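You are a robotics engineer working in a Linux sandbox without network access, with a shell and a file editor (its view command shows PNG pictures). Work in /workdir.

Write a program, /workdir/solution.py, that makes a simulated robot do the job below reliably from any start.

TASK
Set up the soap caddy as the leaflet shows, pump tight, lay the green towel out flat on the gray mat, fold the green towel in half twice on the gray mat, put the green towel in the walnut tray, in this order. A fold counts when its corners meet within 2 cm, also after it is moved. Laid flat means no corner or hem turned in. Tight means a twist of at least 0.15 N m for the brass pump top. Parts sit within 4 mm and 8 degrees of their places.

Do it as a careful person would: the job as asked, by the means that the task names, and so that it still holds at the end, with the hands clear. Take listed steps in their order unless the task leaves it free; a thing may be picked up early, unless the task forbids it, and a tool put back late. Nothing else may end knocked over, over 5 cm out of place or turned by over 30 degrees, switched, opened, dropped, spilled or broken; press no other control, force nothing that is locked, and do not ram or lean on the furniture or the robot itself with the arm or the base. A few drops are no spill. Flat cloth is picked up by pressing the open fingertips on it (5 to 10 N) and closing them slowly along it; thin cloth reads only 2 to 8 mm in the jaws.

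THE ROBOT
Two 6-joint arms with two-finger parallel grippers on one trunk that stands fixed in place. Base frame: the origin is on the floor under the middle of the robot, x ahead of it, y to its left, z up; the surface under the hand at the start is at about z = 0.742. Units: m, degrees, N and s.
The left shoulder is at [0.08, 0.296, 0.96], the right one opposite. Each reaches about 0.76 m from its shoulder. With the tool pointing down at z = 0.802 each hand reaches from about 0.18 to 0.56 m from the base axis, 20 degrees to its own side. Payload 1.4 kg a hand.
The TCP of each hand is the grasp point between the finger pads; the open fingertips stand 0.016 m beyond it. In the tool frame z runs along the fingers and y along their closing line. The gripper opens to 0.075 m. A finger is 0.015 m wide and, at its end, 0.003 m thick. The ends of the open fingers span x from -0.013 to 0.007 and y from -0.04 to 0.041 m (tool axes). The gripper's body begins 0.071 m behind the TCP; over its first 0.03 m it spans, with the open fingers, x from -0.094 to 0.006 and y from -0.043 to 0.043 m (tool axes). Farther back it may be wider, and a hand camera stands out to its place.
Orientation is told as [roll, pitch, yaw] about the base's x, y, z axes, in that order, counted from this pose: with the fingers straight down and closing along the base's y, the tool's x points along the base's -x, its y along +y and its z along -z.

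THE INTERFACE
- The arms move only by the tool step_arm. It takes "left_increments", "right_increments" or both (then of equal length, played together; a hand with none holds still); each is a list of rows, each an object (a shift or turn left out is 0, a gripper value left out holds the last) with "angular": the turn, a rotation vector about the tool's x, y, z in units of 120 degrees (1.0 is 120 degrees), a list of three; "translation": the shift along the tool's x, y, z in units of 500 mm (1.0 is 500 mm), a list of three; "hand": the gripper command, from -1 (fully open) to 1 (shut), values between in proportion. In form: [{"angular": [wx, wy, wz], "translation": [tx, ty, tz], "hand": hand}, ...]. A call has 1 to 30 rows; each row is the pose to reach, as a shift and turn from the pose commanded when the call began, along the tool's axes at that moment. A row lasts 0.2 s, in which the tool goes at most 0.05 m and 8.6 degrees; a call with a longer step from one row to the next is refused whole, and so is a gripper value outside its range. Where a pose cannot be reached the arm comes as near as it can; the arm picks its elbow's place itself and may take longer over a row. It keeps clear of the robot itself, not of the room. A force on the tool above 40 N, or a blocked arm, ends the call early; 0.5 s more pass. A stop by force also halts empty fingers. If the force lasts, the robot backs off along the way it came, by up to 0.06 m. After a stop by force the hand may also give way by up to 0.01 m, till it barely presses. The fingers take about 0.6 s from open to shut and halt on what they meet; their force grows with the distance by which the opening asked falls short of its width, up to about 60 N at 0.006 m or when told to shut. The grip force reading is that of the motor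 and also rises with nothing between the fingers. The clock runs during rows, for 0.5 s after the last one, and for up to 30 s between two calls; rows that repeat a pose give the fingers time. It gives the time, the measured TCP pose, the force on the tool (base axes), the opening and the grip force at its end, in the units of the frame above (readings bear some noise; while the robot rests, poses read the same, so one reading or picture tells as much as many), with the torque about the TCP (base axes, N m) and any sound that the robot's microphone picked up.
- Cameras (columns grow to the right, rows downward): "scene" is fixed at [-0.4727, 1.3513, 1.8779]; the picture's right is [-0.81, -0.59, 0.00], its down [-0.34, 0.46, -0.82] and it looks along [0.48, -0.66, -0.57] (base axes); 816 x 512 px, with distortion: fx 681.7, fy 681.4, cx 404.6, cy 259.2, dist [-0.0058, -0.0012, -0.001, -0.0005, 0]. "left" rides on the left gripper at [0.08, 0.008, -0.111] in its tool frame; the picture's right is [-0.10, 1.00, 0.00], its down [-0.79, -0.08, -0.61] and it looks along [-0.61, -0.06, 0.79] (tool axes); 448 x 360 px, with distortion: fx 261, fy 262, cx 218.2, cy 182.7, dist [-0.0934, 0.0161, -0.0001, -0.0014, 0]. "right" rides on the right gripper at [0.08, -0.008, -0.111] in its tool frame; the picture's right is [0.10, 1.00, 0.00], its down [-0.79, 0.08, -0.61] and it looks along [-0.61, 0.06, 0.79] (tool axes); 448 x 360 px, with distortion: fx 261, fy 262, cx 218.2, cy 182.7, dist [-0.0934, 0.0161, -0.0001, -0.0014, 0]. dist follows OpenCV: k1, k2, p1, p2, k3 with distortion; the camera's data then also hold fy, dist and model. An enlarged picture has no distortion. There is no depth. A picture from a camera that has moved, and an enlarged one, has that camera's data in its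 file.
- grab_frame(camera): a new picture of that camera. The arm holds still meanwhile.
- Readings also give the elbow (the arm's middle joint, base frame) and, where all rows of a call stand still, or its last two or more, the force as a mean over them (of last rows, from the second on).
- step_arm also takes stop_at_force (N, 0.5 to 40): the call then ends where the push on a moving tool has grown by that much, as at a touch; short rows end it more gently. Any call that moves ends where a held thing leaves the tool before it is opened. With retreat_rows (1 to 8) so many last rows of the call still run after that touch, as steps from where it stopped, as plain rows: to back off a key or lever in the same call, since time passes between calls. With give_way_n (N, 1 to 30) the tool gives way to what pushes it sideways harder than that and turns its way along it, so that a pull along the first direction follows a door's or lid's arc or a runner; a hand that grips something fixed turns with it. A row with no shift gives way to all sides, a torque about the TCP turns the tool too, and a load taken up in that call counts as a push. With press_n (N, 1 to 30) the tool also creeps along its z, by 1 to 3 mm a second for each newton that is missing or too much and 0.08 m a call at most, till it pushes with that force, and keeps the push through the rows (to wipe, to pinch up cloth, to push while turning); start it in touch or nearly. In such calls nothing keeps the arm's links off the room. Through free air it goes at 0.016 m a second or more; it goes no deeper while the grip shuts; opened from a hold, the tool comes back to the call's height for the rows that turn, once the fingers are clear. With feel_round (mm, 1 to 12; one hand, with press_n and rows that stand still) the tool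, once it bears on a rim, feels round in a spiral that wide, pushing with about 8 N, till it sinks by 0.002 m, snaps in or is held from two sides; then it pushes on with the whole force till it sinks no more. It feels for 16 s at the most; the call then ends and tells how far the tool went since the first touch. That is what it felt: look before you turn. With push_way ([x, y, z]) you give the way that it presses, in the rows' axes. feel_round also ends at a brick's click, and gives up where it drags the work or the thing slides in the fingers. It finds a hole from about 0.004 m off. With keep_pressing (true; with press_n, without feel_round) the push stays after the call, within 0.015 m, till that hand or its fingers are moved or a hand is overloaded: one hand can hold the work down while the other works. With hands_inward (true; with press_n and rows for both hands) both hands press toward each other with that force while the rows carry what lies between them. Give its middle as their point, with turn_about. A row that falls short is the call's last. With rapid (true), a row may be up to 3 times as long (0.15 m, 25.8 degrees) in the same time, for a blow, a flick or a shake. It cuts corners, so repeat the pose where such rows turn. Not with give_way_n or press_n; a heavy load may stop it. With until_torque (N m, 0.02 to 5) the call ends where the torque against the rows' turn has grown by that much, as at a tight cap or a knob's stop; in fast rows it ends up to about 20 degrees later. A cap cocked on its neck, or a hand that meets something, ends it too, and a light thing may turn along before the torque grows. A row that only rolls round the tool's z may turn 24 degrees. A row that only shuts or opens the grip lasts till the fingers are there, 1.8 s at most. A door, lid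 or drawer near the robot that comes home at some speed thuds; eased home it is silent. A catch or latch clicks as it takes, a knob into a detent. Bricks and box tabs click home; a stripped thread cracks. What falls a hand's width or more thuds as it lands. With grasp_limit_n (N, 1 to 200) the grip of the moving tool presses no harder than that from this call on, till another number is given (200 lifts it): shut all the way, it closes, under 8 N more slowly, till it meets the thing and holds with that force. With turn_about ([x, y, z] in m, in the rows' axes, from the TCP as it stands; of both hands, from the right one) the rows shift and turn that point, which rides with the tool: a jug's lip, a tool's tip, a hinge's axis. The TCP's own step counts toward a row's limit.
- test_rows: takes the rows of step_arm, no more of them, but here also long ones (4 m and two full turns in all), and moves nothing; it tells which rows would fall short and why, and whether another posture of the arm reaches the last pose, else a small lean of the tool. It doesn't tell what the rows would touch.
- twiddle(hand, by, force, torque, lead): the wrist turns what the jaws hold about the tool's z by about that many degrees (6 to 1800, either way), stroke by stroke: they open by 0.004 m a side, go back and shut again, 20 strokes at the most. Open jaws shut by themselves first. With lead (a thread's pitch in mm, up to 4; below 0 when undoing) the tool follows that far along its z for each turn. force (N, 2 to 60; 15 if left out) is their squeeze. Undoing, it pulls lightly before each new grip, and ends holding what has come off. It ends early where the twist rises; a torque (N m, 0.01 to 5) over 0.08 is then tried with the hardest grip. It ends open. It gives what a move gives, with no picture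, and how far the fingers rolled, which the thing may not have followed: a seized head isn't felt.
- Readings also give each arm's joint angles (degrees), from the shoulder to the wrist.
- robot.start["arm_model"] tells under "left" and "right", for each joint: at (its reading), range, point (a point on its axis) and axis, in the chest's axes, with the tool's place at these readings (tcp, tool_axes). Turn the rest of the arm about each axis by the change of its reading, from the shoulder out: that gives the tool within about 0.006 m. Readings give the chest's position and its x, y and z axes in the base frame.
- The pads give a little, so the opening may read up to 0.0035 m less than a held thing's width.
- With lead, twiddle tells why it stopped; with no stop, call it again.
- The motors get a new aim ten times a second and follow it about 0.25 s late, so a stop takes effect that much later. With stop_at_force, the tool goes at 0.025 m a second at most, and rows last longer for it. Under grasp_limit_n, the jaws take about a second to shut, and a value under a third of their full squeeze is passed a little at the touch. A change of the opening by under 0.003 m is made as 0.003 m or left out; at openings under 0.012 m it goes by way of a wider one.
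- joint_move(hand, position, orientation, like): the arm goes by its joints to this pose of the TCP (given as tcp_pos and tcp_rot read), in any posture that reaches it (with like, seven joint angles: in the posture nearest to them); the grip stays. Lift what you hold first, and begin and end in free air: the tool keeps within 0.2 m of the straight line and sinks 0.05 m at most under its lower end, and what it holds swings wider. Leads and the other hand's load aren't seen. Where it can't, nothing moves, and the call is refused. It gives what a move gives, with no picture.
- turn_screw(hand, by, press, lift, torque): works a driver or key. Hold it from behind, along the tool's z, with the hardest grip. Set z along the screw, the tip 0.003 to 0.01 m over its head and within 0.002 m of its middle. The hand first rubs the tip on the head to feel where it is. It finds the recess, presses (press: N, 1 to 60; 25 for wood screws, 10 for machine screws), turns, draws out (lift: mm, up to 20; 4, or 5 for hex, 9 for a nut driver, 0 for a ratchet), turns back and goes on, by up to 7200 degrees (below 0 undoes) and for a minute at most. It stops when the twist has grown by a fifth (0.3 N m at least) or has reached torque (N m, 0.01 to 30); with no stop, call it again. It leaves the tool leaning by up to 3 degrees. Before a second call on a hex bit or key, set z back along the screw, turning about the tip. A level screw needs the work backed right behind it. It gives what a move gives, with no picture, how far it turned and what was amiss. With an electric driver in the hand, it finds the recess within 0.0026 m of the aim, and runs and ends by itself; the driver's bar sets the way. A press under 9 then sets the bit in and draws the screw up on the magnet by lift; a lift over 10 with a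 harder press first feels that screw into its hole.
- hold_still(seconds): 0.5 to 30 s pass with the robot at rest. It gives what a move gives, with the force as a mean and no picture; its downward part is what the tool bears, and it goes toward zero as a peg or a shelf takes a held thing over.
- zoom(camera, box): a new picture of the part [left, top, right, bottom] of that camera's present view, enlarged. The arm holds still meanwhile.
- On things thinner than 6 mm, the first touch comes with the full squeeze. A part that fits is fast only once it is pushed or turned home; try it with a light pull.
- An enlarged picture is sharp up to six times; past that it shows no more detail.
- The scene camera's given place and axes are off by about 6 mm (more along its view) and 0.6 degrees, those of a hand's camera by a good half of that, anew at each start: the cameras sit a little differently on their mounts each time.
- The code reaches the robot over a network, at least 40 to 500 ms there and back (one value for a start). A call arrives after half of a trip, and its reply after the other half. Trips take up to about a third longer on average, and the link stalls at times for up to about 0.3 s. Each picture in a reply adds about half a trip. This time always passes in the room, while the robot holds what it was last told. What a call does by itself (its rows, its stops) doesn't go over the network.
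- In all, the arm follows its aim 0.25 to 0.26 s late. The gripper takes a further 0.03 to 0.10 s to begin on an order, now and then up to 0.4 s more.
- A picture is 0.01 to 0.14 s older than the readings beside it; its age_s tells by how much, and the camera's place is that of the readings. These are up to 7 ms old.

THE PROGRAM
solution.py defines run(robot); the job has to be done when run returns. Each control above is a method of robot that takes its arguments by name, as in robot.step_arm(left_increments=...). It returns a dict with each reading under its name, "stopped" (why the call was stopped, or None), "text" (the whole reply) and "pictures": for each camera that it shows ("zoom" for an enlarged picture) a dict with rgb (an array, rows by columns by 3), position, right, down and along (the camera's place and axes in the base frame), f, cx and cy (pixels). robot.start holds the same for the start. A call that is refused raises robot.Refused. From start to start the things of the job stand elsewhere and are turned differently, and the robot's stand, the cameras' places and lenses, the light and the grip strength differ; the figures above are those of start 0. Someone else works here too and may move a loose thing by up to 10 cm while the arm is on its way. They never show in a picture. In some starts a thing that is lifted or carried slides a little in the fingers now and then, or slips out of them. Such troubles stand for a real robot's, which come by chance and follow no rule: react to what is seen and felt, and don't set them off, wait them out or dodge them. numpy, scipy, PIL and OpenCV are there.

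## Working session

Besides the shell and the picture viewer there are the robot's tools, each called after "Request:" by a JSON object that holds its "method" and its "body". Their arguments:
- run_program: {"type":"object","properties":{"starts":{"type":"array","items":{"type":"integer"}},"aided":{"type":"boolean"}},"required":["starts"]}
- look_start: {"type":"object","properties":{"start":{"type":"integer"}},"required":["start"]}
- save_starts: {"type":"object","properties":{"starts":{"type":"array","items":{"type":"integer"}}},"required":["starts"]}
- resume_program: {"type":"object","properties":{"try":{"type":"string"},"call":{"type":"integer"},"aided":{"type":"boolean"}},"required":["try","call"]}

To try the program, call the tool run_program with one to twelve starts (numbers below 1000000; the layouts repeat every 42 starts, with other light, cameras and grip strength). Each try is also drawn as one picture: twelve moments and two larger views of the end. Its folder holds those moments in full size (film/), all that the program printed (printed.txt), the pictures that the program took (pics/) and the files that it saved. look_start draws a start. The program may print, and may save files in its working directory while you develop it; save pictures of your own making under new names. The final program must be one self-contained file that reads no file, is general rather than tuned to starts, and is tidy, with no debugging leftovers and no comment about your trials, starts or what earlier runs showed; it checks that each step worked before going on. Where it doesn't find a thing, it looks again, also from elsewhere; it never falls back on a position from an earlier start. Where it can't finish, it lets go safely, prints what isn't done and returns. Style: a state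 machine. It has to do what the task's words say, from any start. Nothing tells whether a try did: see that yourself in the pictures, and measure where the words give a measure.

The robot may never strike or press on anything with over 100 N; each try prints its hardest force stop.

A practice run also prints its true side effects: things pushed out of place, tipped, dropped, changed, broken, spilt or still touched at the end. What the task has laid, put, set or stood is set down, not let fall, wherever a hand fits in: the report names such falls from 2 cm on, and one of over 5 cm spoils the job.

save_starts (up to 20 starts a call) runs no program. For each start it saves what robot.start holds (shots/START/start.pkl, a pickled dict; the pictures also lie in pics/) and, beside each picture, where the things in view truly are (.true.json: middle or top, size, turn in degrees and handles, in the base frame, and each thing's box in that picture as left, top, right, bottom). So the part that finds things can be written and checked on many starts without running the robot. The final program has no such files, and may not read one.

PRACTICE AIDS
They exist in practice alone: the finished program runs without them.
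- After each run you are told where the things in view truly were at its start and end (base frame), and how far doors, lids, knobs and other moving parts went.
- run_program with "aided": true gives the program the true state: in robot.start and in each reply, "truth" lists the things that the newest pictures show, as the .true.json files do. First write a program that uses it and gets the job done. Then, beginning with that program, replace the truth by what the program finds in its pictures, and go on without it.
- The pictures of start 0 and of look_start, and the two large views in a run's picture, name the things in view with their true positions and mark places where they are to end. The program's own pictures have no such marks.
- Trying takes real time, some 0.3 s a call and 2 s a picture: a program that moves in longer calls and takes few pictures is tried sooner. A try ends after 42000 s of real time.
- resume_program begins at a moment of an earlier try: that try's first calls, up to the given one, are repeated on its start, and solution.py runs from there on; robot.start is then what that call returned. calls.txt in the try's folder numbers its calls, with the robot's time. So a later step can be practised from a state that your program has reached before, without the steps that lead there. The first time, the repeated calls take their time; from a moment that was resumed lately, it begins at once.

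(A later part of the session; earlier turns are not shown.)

```bash
cd /workdir/dev && cat src/40_motion.py
```

```text
# ---------------------------------------------------------------- moving

FRICTION = np.array([0.24, 0.6, 0.56, 0.28, 0.34, 0.27]) * DEG
JOINT_COST = np.array([1.3, 1.3, 1.1, 0.9, 0.9, 0.8])
TABLE_SLAB = Solid(shift([0.5, 0, TABLE - 0.5]), (2, 3, 1))
OVER_THE_TABLE = Solid(shift([0.7, 0, 0.345]), (1, 2, 1))
FULL_SQUEEZE = 200
LINE_OF_SIGHT = unit(np.array([0.0, -0.36, 1.0]))


class Arm:
    """One arm: its latest readings, what it holds, and its calibrated kinematics.

    Joint angles are in the motors' terms, poses are true ones. The wind is how far the command
    leads each joint to overcome its friction; the slack is what the last picture showed to be off.
    """

    def __init__(self, side, start):
        self.side, self.way = side, 1 if side == 'left' else -1
        self.play, self.wind, self.slack = np.zeros((3, 6))
        self.opening = OPEN
        self.held, self.grasp = None, None
        self.note(start)
        self.rig = Rig(side, inverse(forward(side, self.joints)) @ stated_camera(start['pictures'][side]))

    def note(self, reply):
        roll, pitch, yaw = np.array(reply[f'{self.side}_tcp_rot']) * DEG
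        pose = shift(reply[f'{self.side}_tcp_pos']) @ turn('z', yaw) @ turn('y', pitch) @ turn('x', roll)
        self.joints = backward(self.side, pose @ turn('y', np.pi))
        self.width = reply[f'{self.side}_grip_width']
        self.carry_along()

    def carry_along(self):
        if self.held:
            self.held.pose = self.pose() @ self.grasp

    def frames(self, joints):
        return link_frames(self.side, joints + self.rig.error(joints, self.play) + self.slack)

    def pose(self, joints=None):
        return tool_pose(self.frames(self.joints if joints is None else joints))

    def solve(self, poses):
        joints = true = backward(self.side, poses) - self.slack
        for _ in range(3):
            joints = true - self.rig.error(np.maximum(joints, JOINT_LOW - JOINT_RESERVE), self.play)
        return joints

    def outward(self, place):
        """The direction from the arm's base to a place."""
        return bearing(place - ARM_BASE[self.side])

    def balls(self, joints):
        """The arm and the hand's body as balls: centres and radii. The camera is the last."""
        frames = self.frames(joints)
        sets = [(frames[link], np.array(balls)) for link, balls in ARM_BALLS.items()]
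        sets.append((tool_pose(frames), HAND_BALLS))
        return (np.concatenate([apply(frame, balls[:, :3]) for frame, balls in sets], -2),
                np.concatenate([balls[:, 3] for _, balls in sets]))

    def obstacle(self, joints=None):
        joints = self.joints if joints is None else joints
        centres, radii = self.balls(joints)
        fingers = apply(self.pose(joints), finger_points(self.width)[::4])
        return Balls(np.vstack([centres, fingers]), np.concatenate([radii, np.full(len(fingers), 0.008)]))

    def room(self, joints, obstacles, points):
        """Clearance of the arm and of these points of the tool frame, for each set of joint angles."""
        centres, radii = self.balls(joints)
        links = len(radii) - len(HAND_BALLS)
        to_itself = (norm(centres[..., :links, :] - centres[..., -1:, :]) - radii[:links] - radii[-1]).min(-1)
        moving = len(ARM_BALLS[1])
        body = np.minimum(to_itself, gap(centres[..., moving:, :], radii[moving:], obstacles)) - 0.004
        return np.minimum(body, gap(apply(self.pose(joints), points), 0.0, obstacles))

    def tool_points(self):
        """The fingers and what they hold, as points of the tool frame."""
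        load = [solid.skin() for solid in self.held.solids(self.grasp)] if self.held else []
        return np.vstack([finger_points(self.width)] + load)

    def commands(self, path):
        """The joint angles to command along a path, from the present ones on, and the winds there."""
        path = np.vstack([self.joints, path])
        winds = [self.wind]
        for step in np.diff(path, axis=0):
            winds.append(np.clip(winds[-1] + 5 * step, -FRICTION, FRICTION))
        return path + winds, np.array(winds)


def hand_yaw(arm):
    return bearing(arm.pose()[:3, 1]) - np.pi / 2


def joint_line(first, second):
    count = int(np.abs(second - first).max() / (1.5 * DEG)) + 1
    return np.linspace(first, second, count + 1)[1:]


def resample(values, stations, wanted):
    return np.stack([np.interp(wanted, stations, column) for column in np.transpose(values)], -1)


def as_row(step, opening):
    return {'translation': (step[:3, 3] / 0.5).tolist(),
            'angular': (Rotation.from_matrix(step[:3, :3]).as_rotvec() / (120 * DEG)).tolist(),
            'hand': float(np.clip(1 - 2 * opening / OPEN, -1, 1))}


class Body:
    """The robot with what it knows of the room: moves that keep clear of things, and pictures."""

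    def __init__(self, robot):
        self.robot = robot
        self.left, self.right = Arm('left', robot.start), Arm('right', robot.start)
        self.things = make_things()
        self.unseen = {'table': OVER_THE_TABLE, 'ahead': Solid(shift([1.02, 0, 0.88]), (1, 2, 0.3)),
                       'right': Solid(shift([0.5, -0.93, 1]), (2, 1, 2))}
        self.random = np.random.default_rng(0)
        self.woods, self.reply = {'left': [], 'right': []}, robot.start

    def other(self, arm):
        return self.left if arm is self.right else self.right

    def solids(self, *but):
        return others(self.things.values(), *but)

    def furniture(self):
        return [TABLE_SLAB, *ROBOT_BODY, *self.unseen.values()]

    def obstacles(self, arm, *but):
        return self.furniture() + self.solids(arm.held, *but) + [self.other(arm).obstacle()]

    def send(self, **arguments):
        """Calls step_arm and takes in its readings; tells whether the rows ran to their end."""
        self.reply = self.robot.step_arm(**arguments)
        self.left.note(self.reply)
        self.right.note(self.reply)
        if self.left.held and 'left the tool' in (self.reply['stopped'] or ''):
            self.lose(self.left)
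        return not self.reply['stopped'] and 'out of reach' not in self.reply['text']

    def drive(self, paths, pace=0.04, twist=8 * DEG, wait=0, **options):
        """Plays paths of joint angles (equally long, by arm); tells whether they ran to their end."""
        plans = {arm: arm.commands(path) for arm, path in paths.items()}
        effort = 1e-6
        for arm, (commands, _) in plans.items():
            poses = forward(arm.side, commands)
            steps = inverse(poses[:-1]) @ poses[1:]
            effort = np.maximum(effort, np.maximum(norm(steps[:, :3, 3]) / pace,
                                                   Rotation.from_matrix(steps[:, :3, :3]).magnitude() / twist))
        stations = np.concatenate([[0], np.cumsum(effort)])
        moments = np.append(np.linspace(0, stations[-1], int(np.ceil(stations[-1])) + 1), [stations[-1]] * wait)
        for first in range(0, len(moments) - 1, 30):
            chunk, rows = moments[first:first + 31], {}
            for arm, (commands, winds) in plans.items():
                poses = forward(arm.side, resample(commands, stations, chunk))
                rows[f'{arm.side}_increments'] = [as_row(step, arm.opening) for step in inverse(poses[0]) @ poses[1:]]
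                arm.wind = resample(winds, stations, chunk[-1])
                for step in np.diff(resample(commands - winds, stations, chunk), axis=0):
                    arm.play = np.clip(arm.play + step / 0.003, -1, 1)
            if not self.send(**rows, **options):
                return False
        return True

    @staticmethod
    def lose(arm):
        thing, arm.held.pose, arm.held = arm.held, None, None
        raise Setback(f'the {thing.name} slipped out of the jaws')

    def follow(self, courses, **options):
        """Moves tools through poses (equally many, by arm)."""
        paths = {arm: arm.solve(np.array(poses)) for arm, poses in courses.items()}
        for arm, path in paths.items():
            if leeway(path, JOINT_RESERVE).min() < min(0, leeway(arm.joints, JOINT_RESERVE)):
                raise Setback(f"a move lies beyond the {arm.side} arm's reach")
        return self.drive(paths, **options)

    def glide(self, arm, *poses, **options):
        """Moves the tool in straight lines through the poses."""
        corners = [arm.pose(), *poses]
        return self.follow({arm: np.vstack([line(a, b, 0.004, 2 * DEG) for a, b in zip(corners, poses)])}, **options)

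    def rise(self, arm, height=0.055):
        """Lifts the tool straight up, as far of that height as it reaches; anew if it only ceased to press."""
        top = arm.pose()[2, 3] + height
        for _ in range(3):
            path = arm.solve(raised(arm.pose(), np.arange(0.005, top - arm.pose()[2, 3] + 0.001, 0.005)))
            path = path[:np.append(leeway(path, JOINT_RESERVE) >= 0, False).argmin()]
            if len(path):
                self.drive({arm: path}, pace=0.015)
            if not len(path) or between(arm.pose(), arm.pose(path[-1]))[0][2] < 0.012:
                break

    def settle(self, arm, pose, within=0.0006, tries=3):
        """Works off what the soft joints leave of the way to a pose in free air."""
        for _ in range(tries):
            offset, vector = between(arm.pose(), pose)
            if norm(offset * [1, 1, 0.6]) < within and norm(vector) < 15 * within:
                break
            self.glide(arm, pose)

    def set_jaws(self, arms, opening, force=FULL_SQUEEZE, wait=1, **options):
        for arm in arms:
            arm.opening = opening
        return self.drive({arm: [arm.joints] for arm in arms}, wait=wait, grasp_limit_n=force, **options)

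    def waypoints(self, arm, ends):
        """Joint angles that a detour may pass: above the straight way, beside it, and anywhere near."""
        first, last = arm.pose(ends)
        midway, normal = line(first, last, 0.08, 1.0), self.random.normal
        above = [raised(pose, np.array([0.025, 0.05, 0.09, 0.14, 0.18])) for pose in [first, *midway]]
        beside = shift(normal(size=(50, 3)) * [0.08, 0.08, 0.008]) @ self.random.choice(midway, 50)
        scattered = ends.mean(0) + normal(size=(120, 6)) * [0.4, 0.4, 0.4, 0.5, 0.3, 0.7]
        return np.vstack([arm.solve(np.vstack(above + [beside] * bool(arm.held))), scattered])

    def route(self, arm, goal, margin):
        """A clear path of joint angles to the goal, or None. What is held stays low, and upright if it is."""
        obstacles, points = self.obstacles(arm), arm.tool_points()
        ends = np.array([arm.joints, goal])
        end_poses, end_room = arm.pose(ends), arm.room(ends, obstacles, points)
        upright = arm.held and (end_poses @ arm.grasp)[:, 2, 2].min() > 0.95

        def allowed(joints):
            poses = arm.pose(joints)
            needed = (end_room + 0.2 * cdist(poses[:, :3, 3], end_poses[:, :3, 3])).min(-1) - 0.002
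            good = arm.room(joints, obstacles, points) >= np.minimum(margin, needed)
            if arm.held:
                good &= poses[:, 2, 3] < end_poses[:, 2, 3].max() + 0.2
            return good & ((poses @ arm.grasp)[:, 2, 2] > 0.92) if upright else good

        if end_room[1] < -0.005:
            return None
        if allowed(joint_line(*ends)).all():
            return joint_line(*ends)
        stops = self.waypoints(arm, ends)
        stops = np.vstack([ends, stops[(leeway(stops) > 3 * DEG) & allowed(stops)][:55]])
        costs = cdist(stops * JOINT_COST, stops * JOINT_COST) + 0.1
        if arm.held:
            costs += 12 * np.maximum(arm.pose(stops)[:, 2, 3] - end_poses[:, 2, 3].max(), 0)
        for share in (0.5, 0.25, 0.75):
            i, j = np.nonzero(np.triu(np.isfinite(costs), 1))
            barred = ~allowed(stops[i] + share * (stops[j] - stops[i]))
            costs[i[barred], j[barred]] = costs[j[barred], i[barred]] = np.inf
        for _ in range(250):
            distances, previous = dijkstra(costs, indices=1, return_predecessors=True)
            if not np.isfinite(distances[0]):
                break
            here, legs = 0, []
            while here != 1:
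                legs.append(joint_line(stops[here], stops[previous[here]]))
                if not allowed(legs[-1]).all():
                    costs[here, previous[here]] = costs[previous[here], here] = np.inf
                    break
                here = previous[here]
            else:
                return np.vstack(legs)
        return None

    def travel(self, arm, pose, margin=0.018, **options):
        """Takes the tool to a pose on a path that keeps clear of everything known."""
        arm.slack = np.zeros(6)
        goal = arm.solve(pose)
        routes = (self.route(arm, goal, share * margin) for share in (1, 0.7, 0.5) if leeway(goal, JOINT_RESERVE) > 0)
        path = next((route for route in routes if route is not None), None)
        if path is None:
            raise Setback(f'no clear way for the {arm.side} arm')
        if not self.drive({arm: path}, **options):
            raise Setback(f'the {arm.side} arm was stopped on its way')

    def posture(self, arm, swing, reach, height, tilt, twist=0):
        """A pose given about the arm's own base, in degrees; swing and twist count away from the other arm."""
        way = arm.way * DEG
        place = ARM_BASE[arm.side] * [1, 1, 0] + reach * heading(swing * way) + height * UP
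        return hand_pose(place, (swing + twist) * way, tilt * DEG)

    def park(self, arm):
        self.travel(arm, self.posture(arm, -3, 0.26, 0.99, 10))

    def picture(self, arm, target=None, width=None):
        """A view from the hand's camera: the whole one, or enlarged to that width around a target."""
        box = WHOLE_VIEW
        if target is not None:
            local = apply(inverse(arm.pose() @ arm.rig.mount()), target)
            size = np.array(WHOLE_VIEW[2:])
            half = size / 2 * np.clip(260 * width / norm(local) / size[1], 0.25, 1)
            middle = np.clip(size / 2 + 255 * local[:2] / local[2], half, size - half)
            box = np.concatenate([middle - half, middle + half]).round().astype(int).tolist()
        picture = self.robot.zoom(camera=arm.side, box=box)['pictures']['zoom']
        view = View(picture, arm, self.woods[arm.side])
        view.blank(self.other(arm).obstacle())
        self.woods[arm.side].append(view.wood)
        return view

    def aim(self, arm, target, distance, unlike=(), slant=0.0, subject=None, insistence=1.5):
        """Brings the camera to look at a target, from near the given slant and unlike the given views."""
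        yaw, tilt, lean, span = grid(np.arange(-180, 180, 15) * DEG, np.arange(-35, 66, 10) * DEG,
                                     np.array([-20, 0, 20]) * DEG, distance * np.array([0.85, 1, 1.2, 1.5]))
        cameras = hand_pose(np.zeros(3), yaw, tilt, lean) @ arm.rig.mount()
        rays = cameras[:, :3, :3] @ LINE_OF_SIGHT
        eyes = target - rays * span[:, None]
        poses = hand_pose(eyes - cameras[:, :3, 3], yaw, tilt, lean)
        joints = arm.solve(poses)
        cost = 0.4 * norm((joints - arm.joints) * JOINT_COST) + 2.5 * np.abs(np.log(span / distance))
        cost += insistence * (np.arccos(-rays[:, 2]) - slant) ** 2
        for view in unlike:
            cost += 2 * np.exp(-(norm(rays - unit(target - view.eye)) / 0.45) ** 2)
        order = np.argsort(cost)
        obstacles, points = self.obstacles(arm), arm.tool_points()[::3]
        screens = [solid for solid in self.solids(subject) + ROBOT_BODY if solid.distance(target) > 0.015]
        for batch in np.array_split(order[leeway(joints[order]) > 4 * DEG], 8):
            for k in batch[arm.room(joints[batch], obstacles, points) > 0.025]:
                if not any(solid.hides(eyes[k], target, 0.008) for solid in screens):
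                    return self.travel(arm, poses[k])
        raise Setback(f'no place for the {arm.side} camera to look from')
```

```bash
cd /workdir/dev && cat src/60_parts.py
```

```text
# ---------------------------------------------------------------- handling the parts

PAD = np.array([-0.001, 0.0, 0.009])
IDLE_TORQUE, TIGHT = 0.1, 0.295
SPOUT = np.array([[0.018, 0, 0.04], [0.024, 0, 0.04], [0.03, 0, 0.04], [0.032, 0, 0.035]])
HOLDS = {'bottle': [(range(0, 360, 90), 0.050, (0.050, 0.062))],
         'candle': [(range(0, 360, 30), 0.042, (0.030, 0.040))],
         'dish': [((90, 270), 0.056, (0.015, 0.017, 0.019))],
         'soap': [((90, 270), 0.040, (0.018, 0.020, 0.022)), ((0, 180), 0.060, (0.018, 0.020, 0.022))],
         'pump': [(range(0, 360, 12), 0.030, (0.010, 0.014))]}
SEATS = {'bottle': ('caddy', BOTTLE_POCKET, 0.014, 90),
         'pump': ('bottle', (BOTTLE_HEIGHT + TUBE_LENGTH) * UP, BOTTLE_HEIGHT + TUBE_LENGTH - THREAD_START, 15),
         'candle': ('caddy', CANDLE_POCKET, 0.008, 30),
         'dish': ('caddy', DISH_POCKET, 0.006, 180),
         'soap': ('dish', 0.018 * UP, 0.010, 180)}


def spout_room(grips, widths):
    """How far the pump's spout stays from the fingers, for tool poses in the pump's frame."""
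    x, y, z = np.moveaxis(apply(inverse(grips), SPOUT), -1, 0)
    inside = np.asarray(widths)[..., None] / 2 + 0.001 - np.abs(y)
    return np.max([x - 0.006, z - FINGERTIP, (z - x - 0.024) * 0.7, inside], 0).min(-1) - 0.003


def shortfall(value, least, plenty):
    """A cost that is nothing at plenty, rises to 4 toward the least, and is endless below it."""
    return np.where(value < least, np.inf, 4 * np.clip((plenty - value) / (plenty - least), 0, 1) ** 2)


class Grips:
    """The ways to hold a part: tool poses in its own frame, widths between the jaws, and costs.

    The pump's collar can also be taken by its two ends, which serves to fetch it from a tight place.
    """

    def __init__(self, thing):
        kinds = []
        for yaws, width, heights in HOLDS[thing.name]:
            offsets = (0, -0.012, 0.012) if thing.name == 'dish' else (0,)
            yaw, tilt, height, offset = grid(np.array(yaws) * DEG, np.arange(-150, 151, 6) * DEG, heights, offsets)
            poses = hand_pose(np.stack([0 * offset, offset, height], -1), yaw, tilt) @ shift(-PAD)
            costs = (height - heights[0]) / np.ptp(heights) + 30 * np.abs(offset) + (width > 0.058)
            kinds.append((poses, np.full(len(poses), width), costs))
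        if thing.name == 'pump':
            ends = np.array([hand_pose(0.01 * UP, np.arange(0, 360, 10) * DEG, 0, way * np.pi / 2) for way in (-1, 1)])
            kinds.append((np.vstack(ends) @ shift([0, 0, -FINGERTIP - 0.005]), np.full(72, 0.02), np.full(72, 2.0)))
        self.poses, self.widths, self.costs = (np.concatenate(column) for column in zip(*kinds))
        if thing.name == 'pump':
            self.costs += shortfall(spout_room(self.poses, self.widths), 0.001, 0.008)


class Seat:
    """Where a part belongs in another thing: the poses that count, how deep it goes in, and how deep past a rim."""

    def __init__(self, things, name):
        base, mouth, self.depth, period = SEATS[name]
        self.part, self.base = things[name], things[base]
        self.rim = self.depth - TUBE_LENGTH * (name == 'pump')
        self.own_poses = shift(mouth - self.depth * UP) @ turn('z', np.arange(0, 360, period) * DEG)

    def poses(self):
        return self.base.pose @ self.own_poses

    def is_near(self):
        return self.part.pose is not None and norm(self.part.pose[:3, 3] - self.poses()[0, :3, 3]) < 0.015

    def is_entered(self):
        """Whether the part is the pump and has its tube in the bottle."""
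        return self.rim < self.depth and self.is_near()

    def assume_filled(self, number):
        self.part.base, self.part.pose_on_base = self.base, self.own_poses[number]
        self.part.pose = self.poses()[number]

    def is_filled(self):
        """Whether the part, as last seen, sits in its seat. If so it goes with its base from now on.

        A part that was felt to go all the way into a pocket cannot be far aside, whatever the pictures say.
        """
        part = self.part
        pose = min(self.poses(), key=lambda pose: norm(between(pose, part.pose)[1]))
        offset, vector = between(pose, part.pose)
        if part.name == 'pump':
            offset[2] -= np.clip(offset[2], THREAD_END - THREAD_START, 0)
        if part.name in ('pump', 'candle'):
            vector[2] = 0
        aside = 0.007 if part.base and part.name != 'pump' else 0.003
        filled = norm(offset[:2]) < aside and abs(offset[2]) < 0.003 and norm(vector) < 4 * DEG
        if part.base: print(' filled', filled, offset * 1e3, vector / DEG)  # DEV
        if filled and part.name != 'pump':
            part.pose = nudged(pose, np.clip(offset, -0.0005, 0.0005), np.clip(vector, -DEG, DEG) * UP)
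        part.base, part.pose_on_base = self.base if filled else None, inverse(self.base.pose) @ part.pose
        return filled


class Fitter:
    """Takes up the parts with the left hand and puts them in their seats."""

    def __init__(self, body, scout):
        self.body, self.scout, self.arm, self.things = body, scout, body.left, body.things

    def effort(self, thing, pose, grips):
        """For each grip, the cost of holding the thing so at this pose, and of coming down to it."""
        arm, costs = self.arm, np.full(len(grips.costs), np.inf)
        tools = pose @ grips.poses
        some = np.nonzero(np.isfinite(grips.costs) & (tools[:, 2, 2] < -0.15) & (np.abs(tools[:, 2, 1]) < 0.4))[0]
        joints = np.stack([arm.solve(raised(tools[some], height)) for height in (0, 0.025, 0.06)], 1)
        reach = shortfall(leeway(joints).min(1), 2 * DEG, 10 * DEG) / 2
        obstacles = self.body.obstacles(arm, thing)
        for width in np.unique(grips.widths):
            these = np.isfinite(reach) & (grips.widths[some] == width)
            room = arm.room(joints[these], obstacles, finger_points(width + 0.008)).min(1)
            slant = np.arccos(-tools[some[these], 2, 2].clip(-1, 1))
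            costs[some[these]] = (reach[these] + shortfall(room, 0.0005, 0.008) + 0.6 * slant ** 2
                                  + 0.6 * joints[these, 0, 4] ** 2 + 0.1 * joints[these, 0, 5] ** 2)
        return costs

    def stopovers(self, thing):
        """Poses on the mat in which a part can be put down, to be taken up with another grip."""
        attitude = turn('x', np.pi / 2 * (thing.pose[2, 2] < -0.5))
        if thing.name == 'pump':
            attitude = max((lying for lying, _ in attitudes(thing, True)), key=lambda a: a[2] @ thing.pose[2])
        spots = apply(self.things['mat'].pose, [(0, y, 0.03) for y in (0.07, -0.06)])
        spots[:, 0] += np.clip(0.36 - spots[:, 0], -0.08, 0.08)
        spot = spots[gap(spots[:, None], 0.0, self.body.solids(thing), 0.08).argmax()]
        return shift(spot * [1, 1, 0]) @ turn('z', np.arange(0, 360, 15) * DEG) @ thing.resting(attitude, MAT_TOP)

    def plan_stopover(self, thing, grips, setting):
        """The cost, the grip's number and the pose of the best stopover, given each grip's cost at the end."""
        taking, plans = grips.costs + self.effort(thing, thing.pose, grips), []
        for pose in self.stopovers(thing):
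            there = self.effort(thing, pose, grips)
            plans.append(((taking + there).min() + (grips.costs + there + setting).min(), (taking + there).argmin(), pose))
        return min(plans, key=lambda plan: plan[0])

    def plan(self, seat):
        """The grip, its width, the number of the seat's pose to use, and the pose of a stopover if one is needed."""
        thing, grips = seat.part, Grips(seat.part)
        taking = grips.costs + self.effort(thing, thing.pose, grips)
        setting = np.array([self.effort(thing, pose, grips) + seat.is_entered() * 9 * norm(between(pose, thing.pose)[1])
                            for pose in seat.poses()])
        number, grip = np.unravel_index((taking + setting).argmin(), setting.shape)
        cost, stopover = taking[grip] + setting[number, grip], None
        if not cost < taking.min() + setting.min() + 5:
            detour = self.plan_stopover(thing, grips, setting.min(0))
            if detour[0] + 1 < cost:
                cost, grip, stopover = detour
        if not np.isfinite(cost):
            raise Setback(f'no way to take the {thing.name}')
        print('plan', thing.name, round(cost, 1), round(taking[grip], 1), stopover is None)  # DEV
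        return grips.poses[grip], grips.widths[grip], number, stopover

    def take(self, thing, grip, width, lift=0.03):
        body, arm = self.body, self.arm
        descent = arm.solve(raised(thing.pose @ grip, np.array([0.004, 0.025])))
        rooms = {extra: arm.room(descent, body.obstacles(arm, thing), finger_points(width + extra)).min()
                 for extra in np.arange(0.008, min(0.031 if width > 0.025 else 0.011, OPEN - width), 0.002)}
        arm.opening = width + max(rooms, key=lambda extra: min(extra / 2, rooms[extra]) + extra / 100)
        body.travel(arm, raised(thing.pose @ grip, 0.06))
        for height in (0.035, 0.0):
            views = [body.picture(arm, thing.centre(), 0.16)]
            if not self.scout.confirm(views, thing) and self.scout.is_gone(views, thing):
                raise Setback(f'the {thing.name} has moved')
            goal = raised(thing.pose @ grip, height)
            if not body.glide(arm, goal, pace=0.01):
                raise Setback(f'the hand met something over the {thing.name}')
            body.settle(arm, goal, 0.001, 2)
        body.set_jaws([arm], 0.0, 45 if thing.name == 'pump' else 25)
        print(' grip', arm.width, end='')  # DEV
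        if not -0.005 < arm.width - width < 0.003:
            raise Setback(f'the jaws missed the {thing.name}')
        for seat in (Seat(self.things, name) for name in SEATS):
            if seat.base is thing and seat.is_near():
                seat.part.base, seat.part.pose_on_base = thing, inverse(thing.pose) @ seat.part.pose
                seat.part.pose = None
        arm.held, arm.grasp = thing, inverse(grip)
        arm.grasp[[0, 2], 3] += apply(inverse(arm.pose()), goal[:3, 3])[[0, 2]]
        body.rise(arm, lift)
        self.check_hold()

    def take_bearings(self, anchor):
        """Corrects where the hand is taken to be, by an anchor and the things that stand around it."""
        arm, view = self.arm, self.body.picture(self.arm)
        poses = {thing: thing.pose for thing in self.scout.scenery
                 if thing.pose is not None and thing not in (anchor, arm.held) and thing.name != 'leaflet'}
        loose = dict.fromkeys(poses, firmness([0.001, 0.001, 0.0001, 0.001, 0.001, 0.01]))
        if anchor.base:
            loose[anchor.base] = firmness([0.0002, 0.0002, 0.0001, 0.001, 0.001, 0.002])
        Fit([view], loose, [anchor], self.scout.scenery).run((6, 3, 2))
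        for thing, pose in poses.items():
            thing.pose = pose
        arm.slack = view.slack
        arm.carry_along()
        print(' B', round(evidence([view], anchor, anchor.pose, self.body.solids(anchor))[0], 2), round(norm(arm.slack) * 1e3), end='')  # DEV

    def check_hold(self):
        """Looks how the part sits in the jaws, in which it may have slid."""
        arm, thing = self.arm, self.arm.held
        if arm.width < 0.012:
            self.body.lose(arm)
        view, solids = self.body.picture(arm, thing.centre(), 0.13), self.body.solids(thing)
        spread = inverse(firmness([0.0004, 0.0002, 0.0004, 0.003, 0.01, 0.003], view.tool[:3, :3]))
        if thing.name == 'pump':
            spread[3:, 3:] += np.outer(thing.pose[:3, 2], thing.pose[:3, 2]) * 0.05 ** 2
            self.scout.find_spout([view], 16)
        pose, score = self.scout.refit([view], thing, thing.pose, inverse(spread), (7, 4, 2))
        if score < 0.5:
            pad = view.tool @ shift(PAD)
            poses = pad @ turn('y', np.arange(-40, 41, 4) * DEG) @ inverse(pad) @ thing.pose
            slid = best_pose([view], thing, poses, solids, 0.024, 0.0015, view.tool[:3, (0, 2)].T)[0]
            slid, better = self.scout.refit([view], thing, slid, inverse(spread) / 10, (7, 4, 2))
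            if better > score + 0.15:
                print(' SLID', round(score, 2), end='')  # DEV
                pose, score = slid, better
        print(' H', round(score, 2), np.concatenate(between(arm.grasp, inverse(view.tool) @ pose))[[0, 2, 4]] * 1e3, end='')  # DEV
        arm.grasp = inverse(view.tool) @ pose
        arm.carry_along()

    def bring(self, pose, settle=True):
        """Moves the held part straight to a pose, unless it has slid so far that the hand would not fit there."""
        arm, tool = self.arm, pose @ inverse(self.arm.grasp)
        room = arm.room(arm.solve(tool), self.body.obstacles(arm), finger_points(arm.width))
        print(' r%.0f' % (room * 1e3), end='')  # DEV
        if room < (-0.002 if settle else -0.007):
            raise Setback(f'the {arm.held.name} has slid in the jaws')
        if not self.body.glide(arm, tool, pace=0.01 if settle else 0.004):
            raise Setback(f'the {arm.held.name} met something')
        if settle:
            self.body.settle(arm, tool)

    def insert(self, seat, goal):
        """Lowers the held part into its seat; where it stands on the rim, lifts it and tries a little aside."""
        arm, part = self.arm, seat.part
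        if not seat.is_entered():
            self.body.travel(arm, raised(goal, seat.depth + 0.02) @ inverse(arm.grasp), pace=0.03)
            self.take_bearings(seat.base)
            self.check_hold()
            self.bring(raised(goal, seat.depth + 0.005))
        heights = []
        for count in range(16):
            aside, rim = shift(heading(2.4 * count) * 0.0004 * count ** 0.5) @ goal, max([seat.rim] + heights[-1:])
            self.bring(raised(aside, rim + 0.004))
            self.take_bearings(seat.base)
            self.check_hold()
            self.bring(raised(aside, rim + 0.003))
            self.bring(raised(aside, -0.003), settle=False)
            heights.append(part.pose[2, 3] - goal[2, 3])
            print(' down', between(goal, part.pose)[0] * 1e3)  # DEV
            if heights[-1] < 0.4 * seat.rim - 0.001 or heights[-1] < np.median(heights[-7:]) - 0.5 * seat.rim:
                return
        raise Setback(f'the {part.name} does not go in')

    def put_down(self, pose):
        arm, thing = self.arm, self.arm.held
        self.body.travel(arm, raised(pose, 0.025) @ inverse(arm.grasp), pace=0.03)
        self.check_hold()
        self.bring(raised(pose, -0.002), settle=False)
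        self.let_go()
        thing.pose = pose

    def let_go(self):
        """Opens the jaws and lifts them; round an upright pump they open wide enough to pass its spout."""
        body, arm = self.body, self.arm
        wide = arm.held.name == 'pump' and arm.held.pose[2, 2] > 0.9
        arm.held = None
        body.set_jaws([arm], OPEN if wide else min(OPEN, arm.width + 0.01))
        body.rise(arm)

    def set_aside(self):
        """Puts down on the mat what the hand still holds."""
        arm, poses = self.arm, self.stopovers(self.arm.held)
        grip = SimpleNamespace(poses=inverse(arm.grasp)[None], widths=np.array([arm.width]), costs=np.zeros(1))
        self.put_down(poses[np.argmin([self.effort(arm.held, pose, grip) for pose in poses])])

    def clear_the_way(self):
        """Fetches the pump to the mat first where the seated bottle would bar the way to it."""
        bottle, pump = self.things['bottle'], self.things['pump']
        if pump.pose is None or norm(pump.centre() - ARM_BASE['left']) > 0.6:
            self.scout.inspect(self.arm, pump)
            grips, costs = Grips(pump), []
            for bottle.pose in (Seat(self.things, 'bottle').poses()[0], bottle.pose):
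                costs.append((grips.costs + self.effort(pump, pump.pose, grips)).min())
            if costs[0] > costs[1] + 2:
                _, grip, stopover = self.plan_stopover(pump, grips, 0.0)
                self.take(pump, grips.poses[grip], grips.widths[grip])
                self.put_down(stopover)

    def is_seated(self, name):
        self.scout.inspect(self.arm, self.things[name])
        return Seat(self.things, name).is_filled()

    def place(self, name):
        """Puts a part in its seat, by way of a stopover if need be, until it is seen to sit there."""
        seat = Seat(self.things, name)
        for _ in range(5):
            if self.is_seated(name):
                return
            grip, width, number, stopover = self.plan(seat)
            self.take(seat.part, grip, width, 0.001 if seat.is_entered() else 0.03)
            if stopover is None:
                self.insert(seat, seat.poses()[number])
                self.let_go()
                seat.assume_filled(number)
            else:
                self.put_down(stopover)
        raise Setback(f'the {name} does not sit in its place')

    def plan_stroke(self):
        """Tool poses for the longest clockwise turn of the pump's collar, following the thread down."""
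        arm, pump = self.arm, self.things['pump']
        axis = pump.pose[:3, 3]
        yaws, best = arm.outward(axis) + np.arange(126, -127, -3) * DEG, []
        for tilt in np.arange(8, 29, 4) * DEG:
            poses = hand_pose(axis + 0.012 * UP, yaws, tilt) @ shift(-PAD)
            joints = np.array([arm.solve(poses), arm.solve(raised(poses, 0.048))])
            room = arm.room(joints, self.body.obstacles(arm, pump, pump.base), finger_points(0.05))
            free = (leeway(joints[0]) > DEG) & (leeway(joints[1], JOINT_RESERVE) > DEG) & (room > 0.008).all(0)
            for first in np.nonzero(spout_room(inverse(pump.pose) @ poses, 0.03) > 0.004)[0]:
                length = np.append(free[first:first + 66], False).argmin()
                if length > len(best) + 2:
                    best = poses[first:first + length]
        if len(best) < 10:
            raise Setback('no way to turn the pump')
        return raised(best, -np.arange(len(best)) * THREAD_PITCH * 3 / 360)

    def twist(self, stroke):
        """Turns the gripped pump along a stroke, in bits that shorten as it resists; tells whether it is tight."""
        body, arm, pump = self.body, self.arm, self.things['pump']
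        torque = IDLE_TORQUE
        while len(stroke):
            bit, stroke = np.split(stroke, [int(np.clip(2 + (TIGHT - torque) / 0.028, 2, 9))])
            before = hand_yaw(arm)
            ran = body.follow({arm: bit}, twist=6 * DEG, until_torque=0.25)
            angle, torque = wrap(before - hand_yaw(arm)), body.reply['left_wrist_torque'][2]
            pump.pose = nudged(pump.pose, -angle / (2 * np.pi) * THREAD_PITCH * UP, -angle * UP)
            pump.pose_on_base = inverse(pump.base.pose) @ pump.pose
            if torque > TIGHT or not ran:
                return torque > TIGHT or 'torque' in (body.reply['stopped'] or '')
        return False

    def poise_over_pump(self):
        """Brings the open hand over the pump; tells whether it shows in its place."""
        body, arm, pump = self.body, self.arm, self.things['pump']
        arm.opening = 0.046
        body.travel(arm, raised(self.plan_stroke()[0], 0.048))
        return self.scout.confirm([body.picture(arm, pump.centre(), 0.14)], pump)

    def stroke(self, squeeze):
        """Grips the pump from above and turns it, bearing on it lightly; tells whether it is tight."""
        body, arm, stroke = self.body, self.arm, self.plan_stroke()
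        body.travel(arm, raised(stroke[0], 0.048), margin=0.005)
        body.glide(arm, stroke[0], pace=0.012)
        body.settle(arm, stroke[0], 0.001)
        body.set_jaws([arm], 0.0, squeeze)
        tight = self.twist(raised(stroke, -0.0015))
        body.set_jaws([arm], OPEN)
        body.rise(arm)
        return tight

    def tighten(self):
        """Screws the pump down until it resists with the tight torque; tells whether it then sits low and straight."""
        for count in range(14):
            in_place = self.poise_over_pump()
            tight = in_place and self.stroke(38 if count < 9 else 48)
            if tight or not in_place or count % 7 == 6:
                if not self.is_seated('pump'):
                    return False
                print('height', self.things['pump'].pose_on_base[2, 3])  # DEV
                if tight and self.things['pump'].pose_on_base[2, 3] < THREAD_END + 0.003:
                    return True
        raise Setback('the pump is not tight')
```

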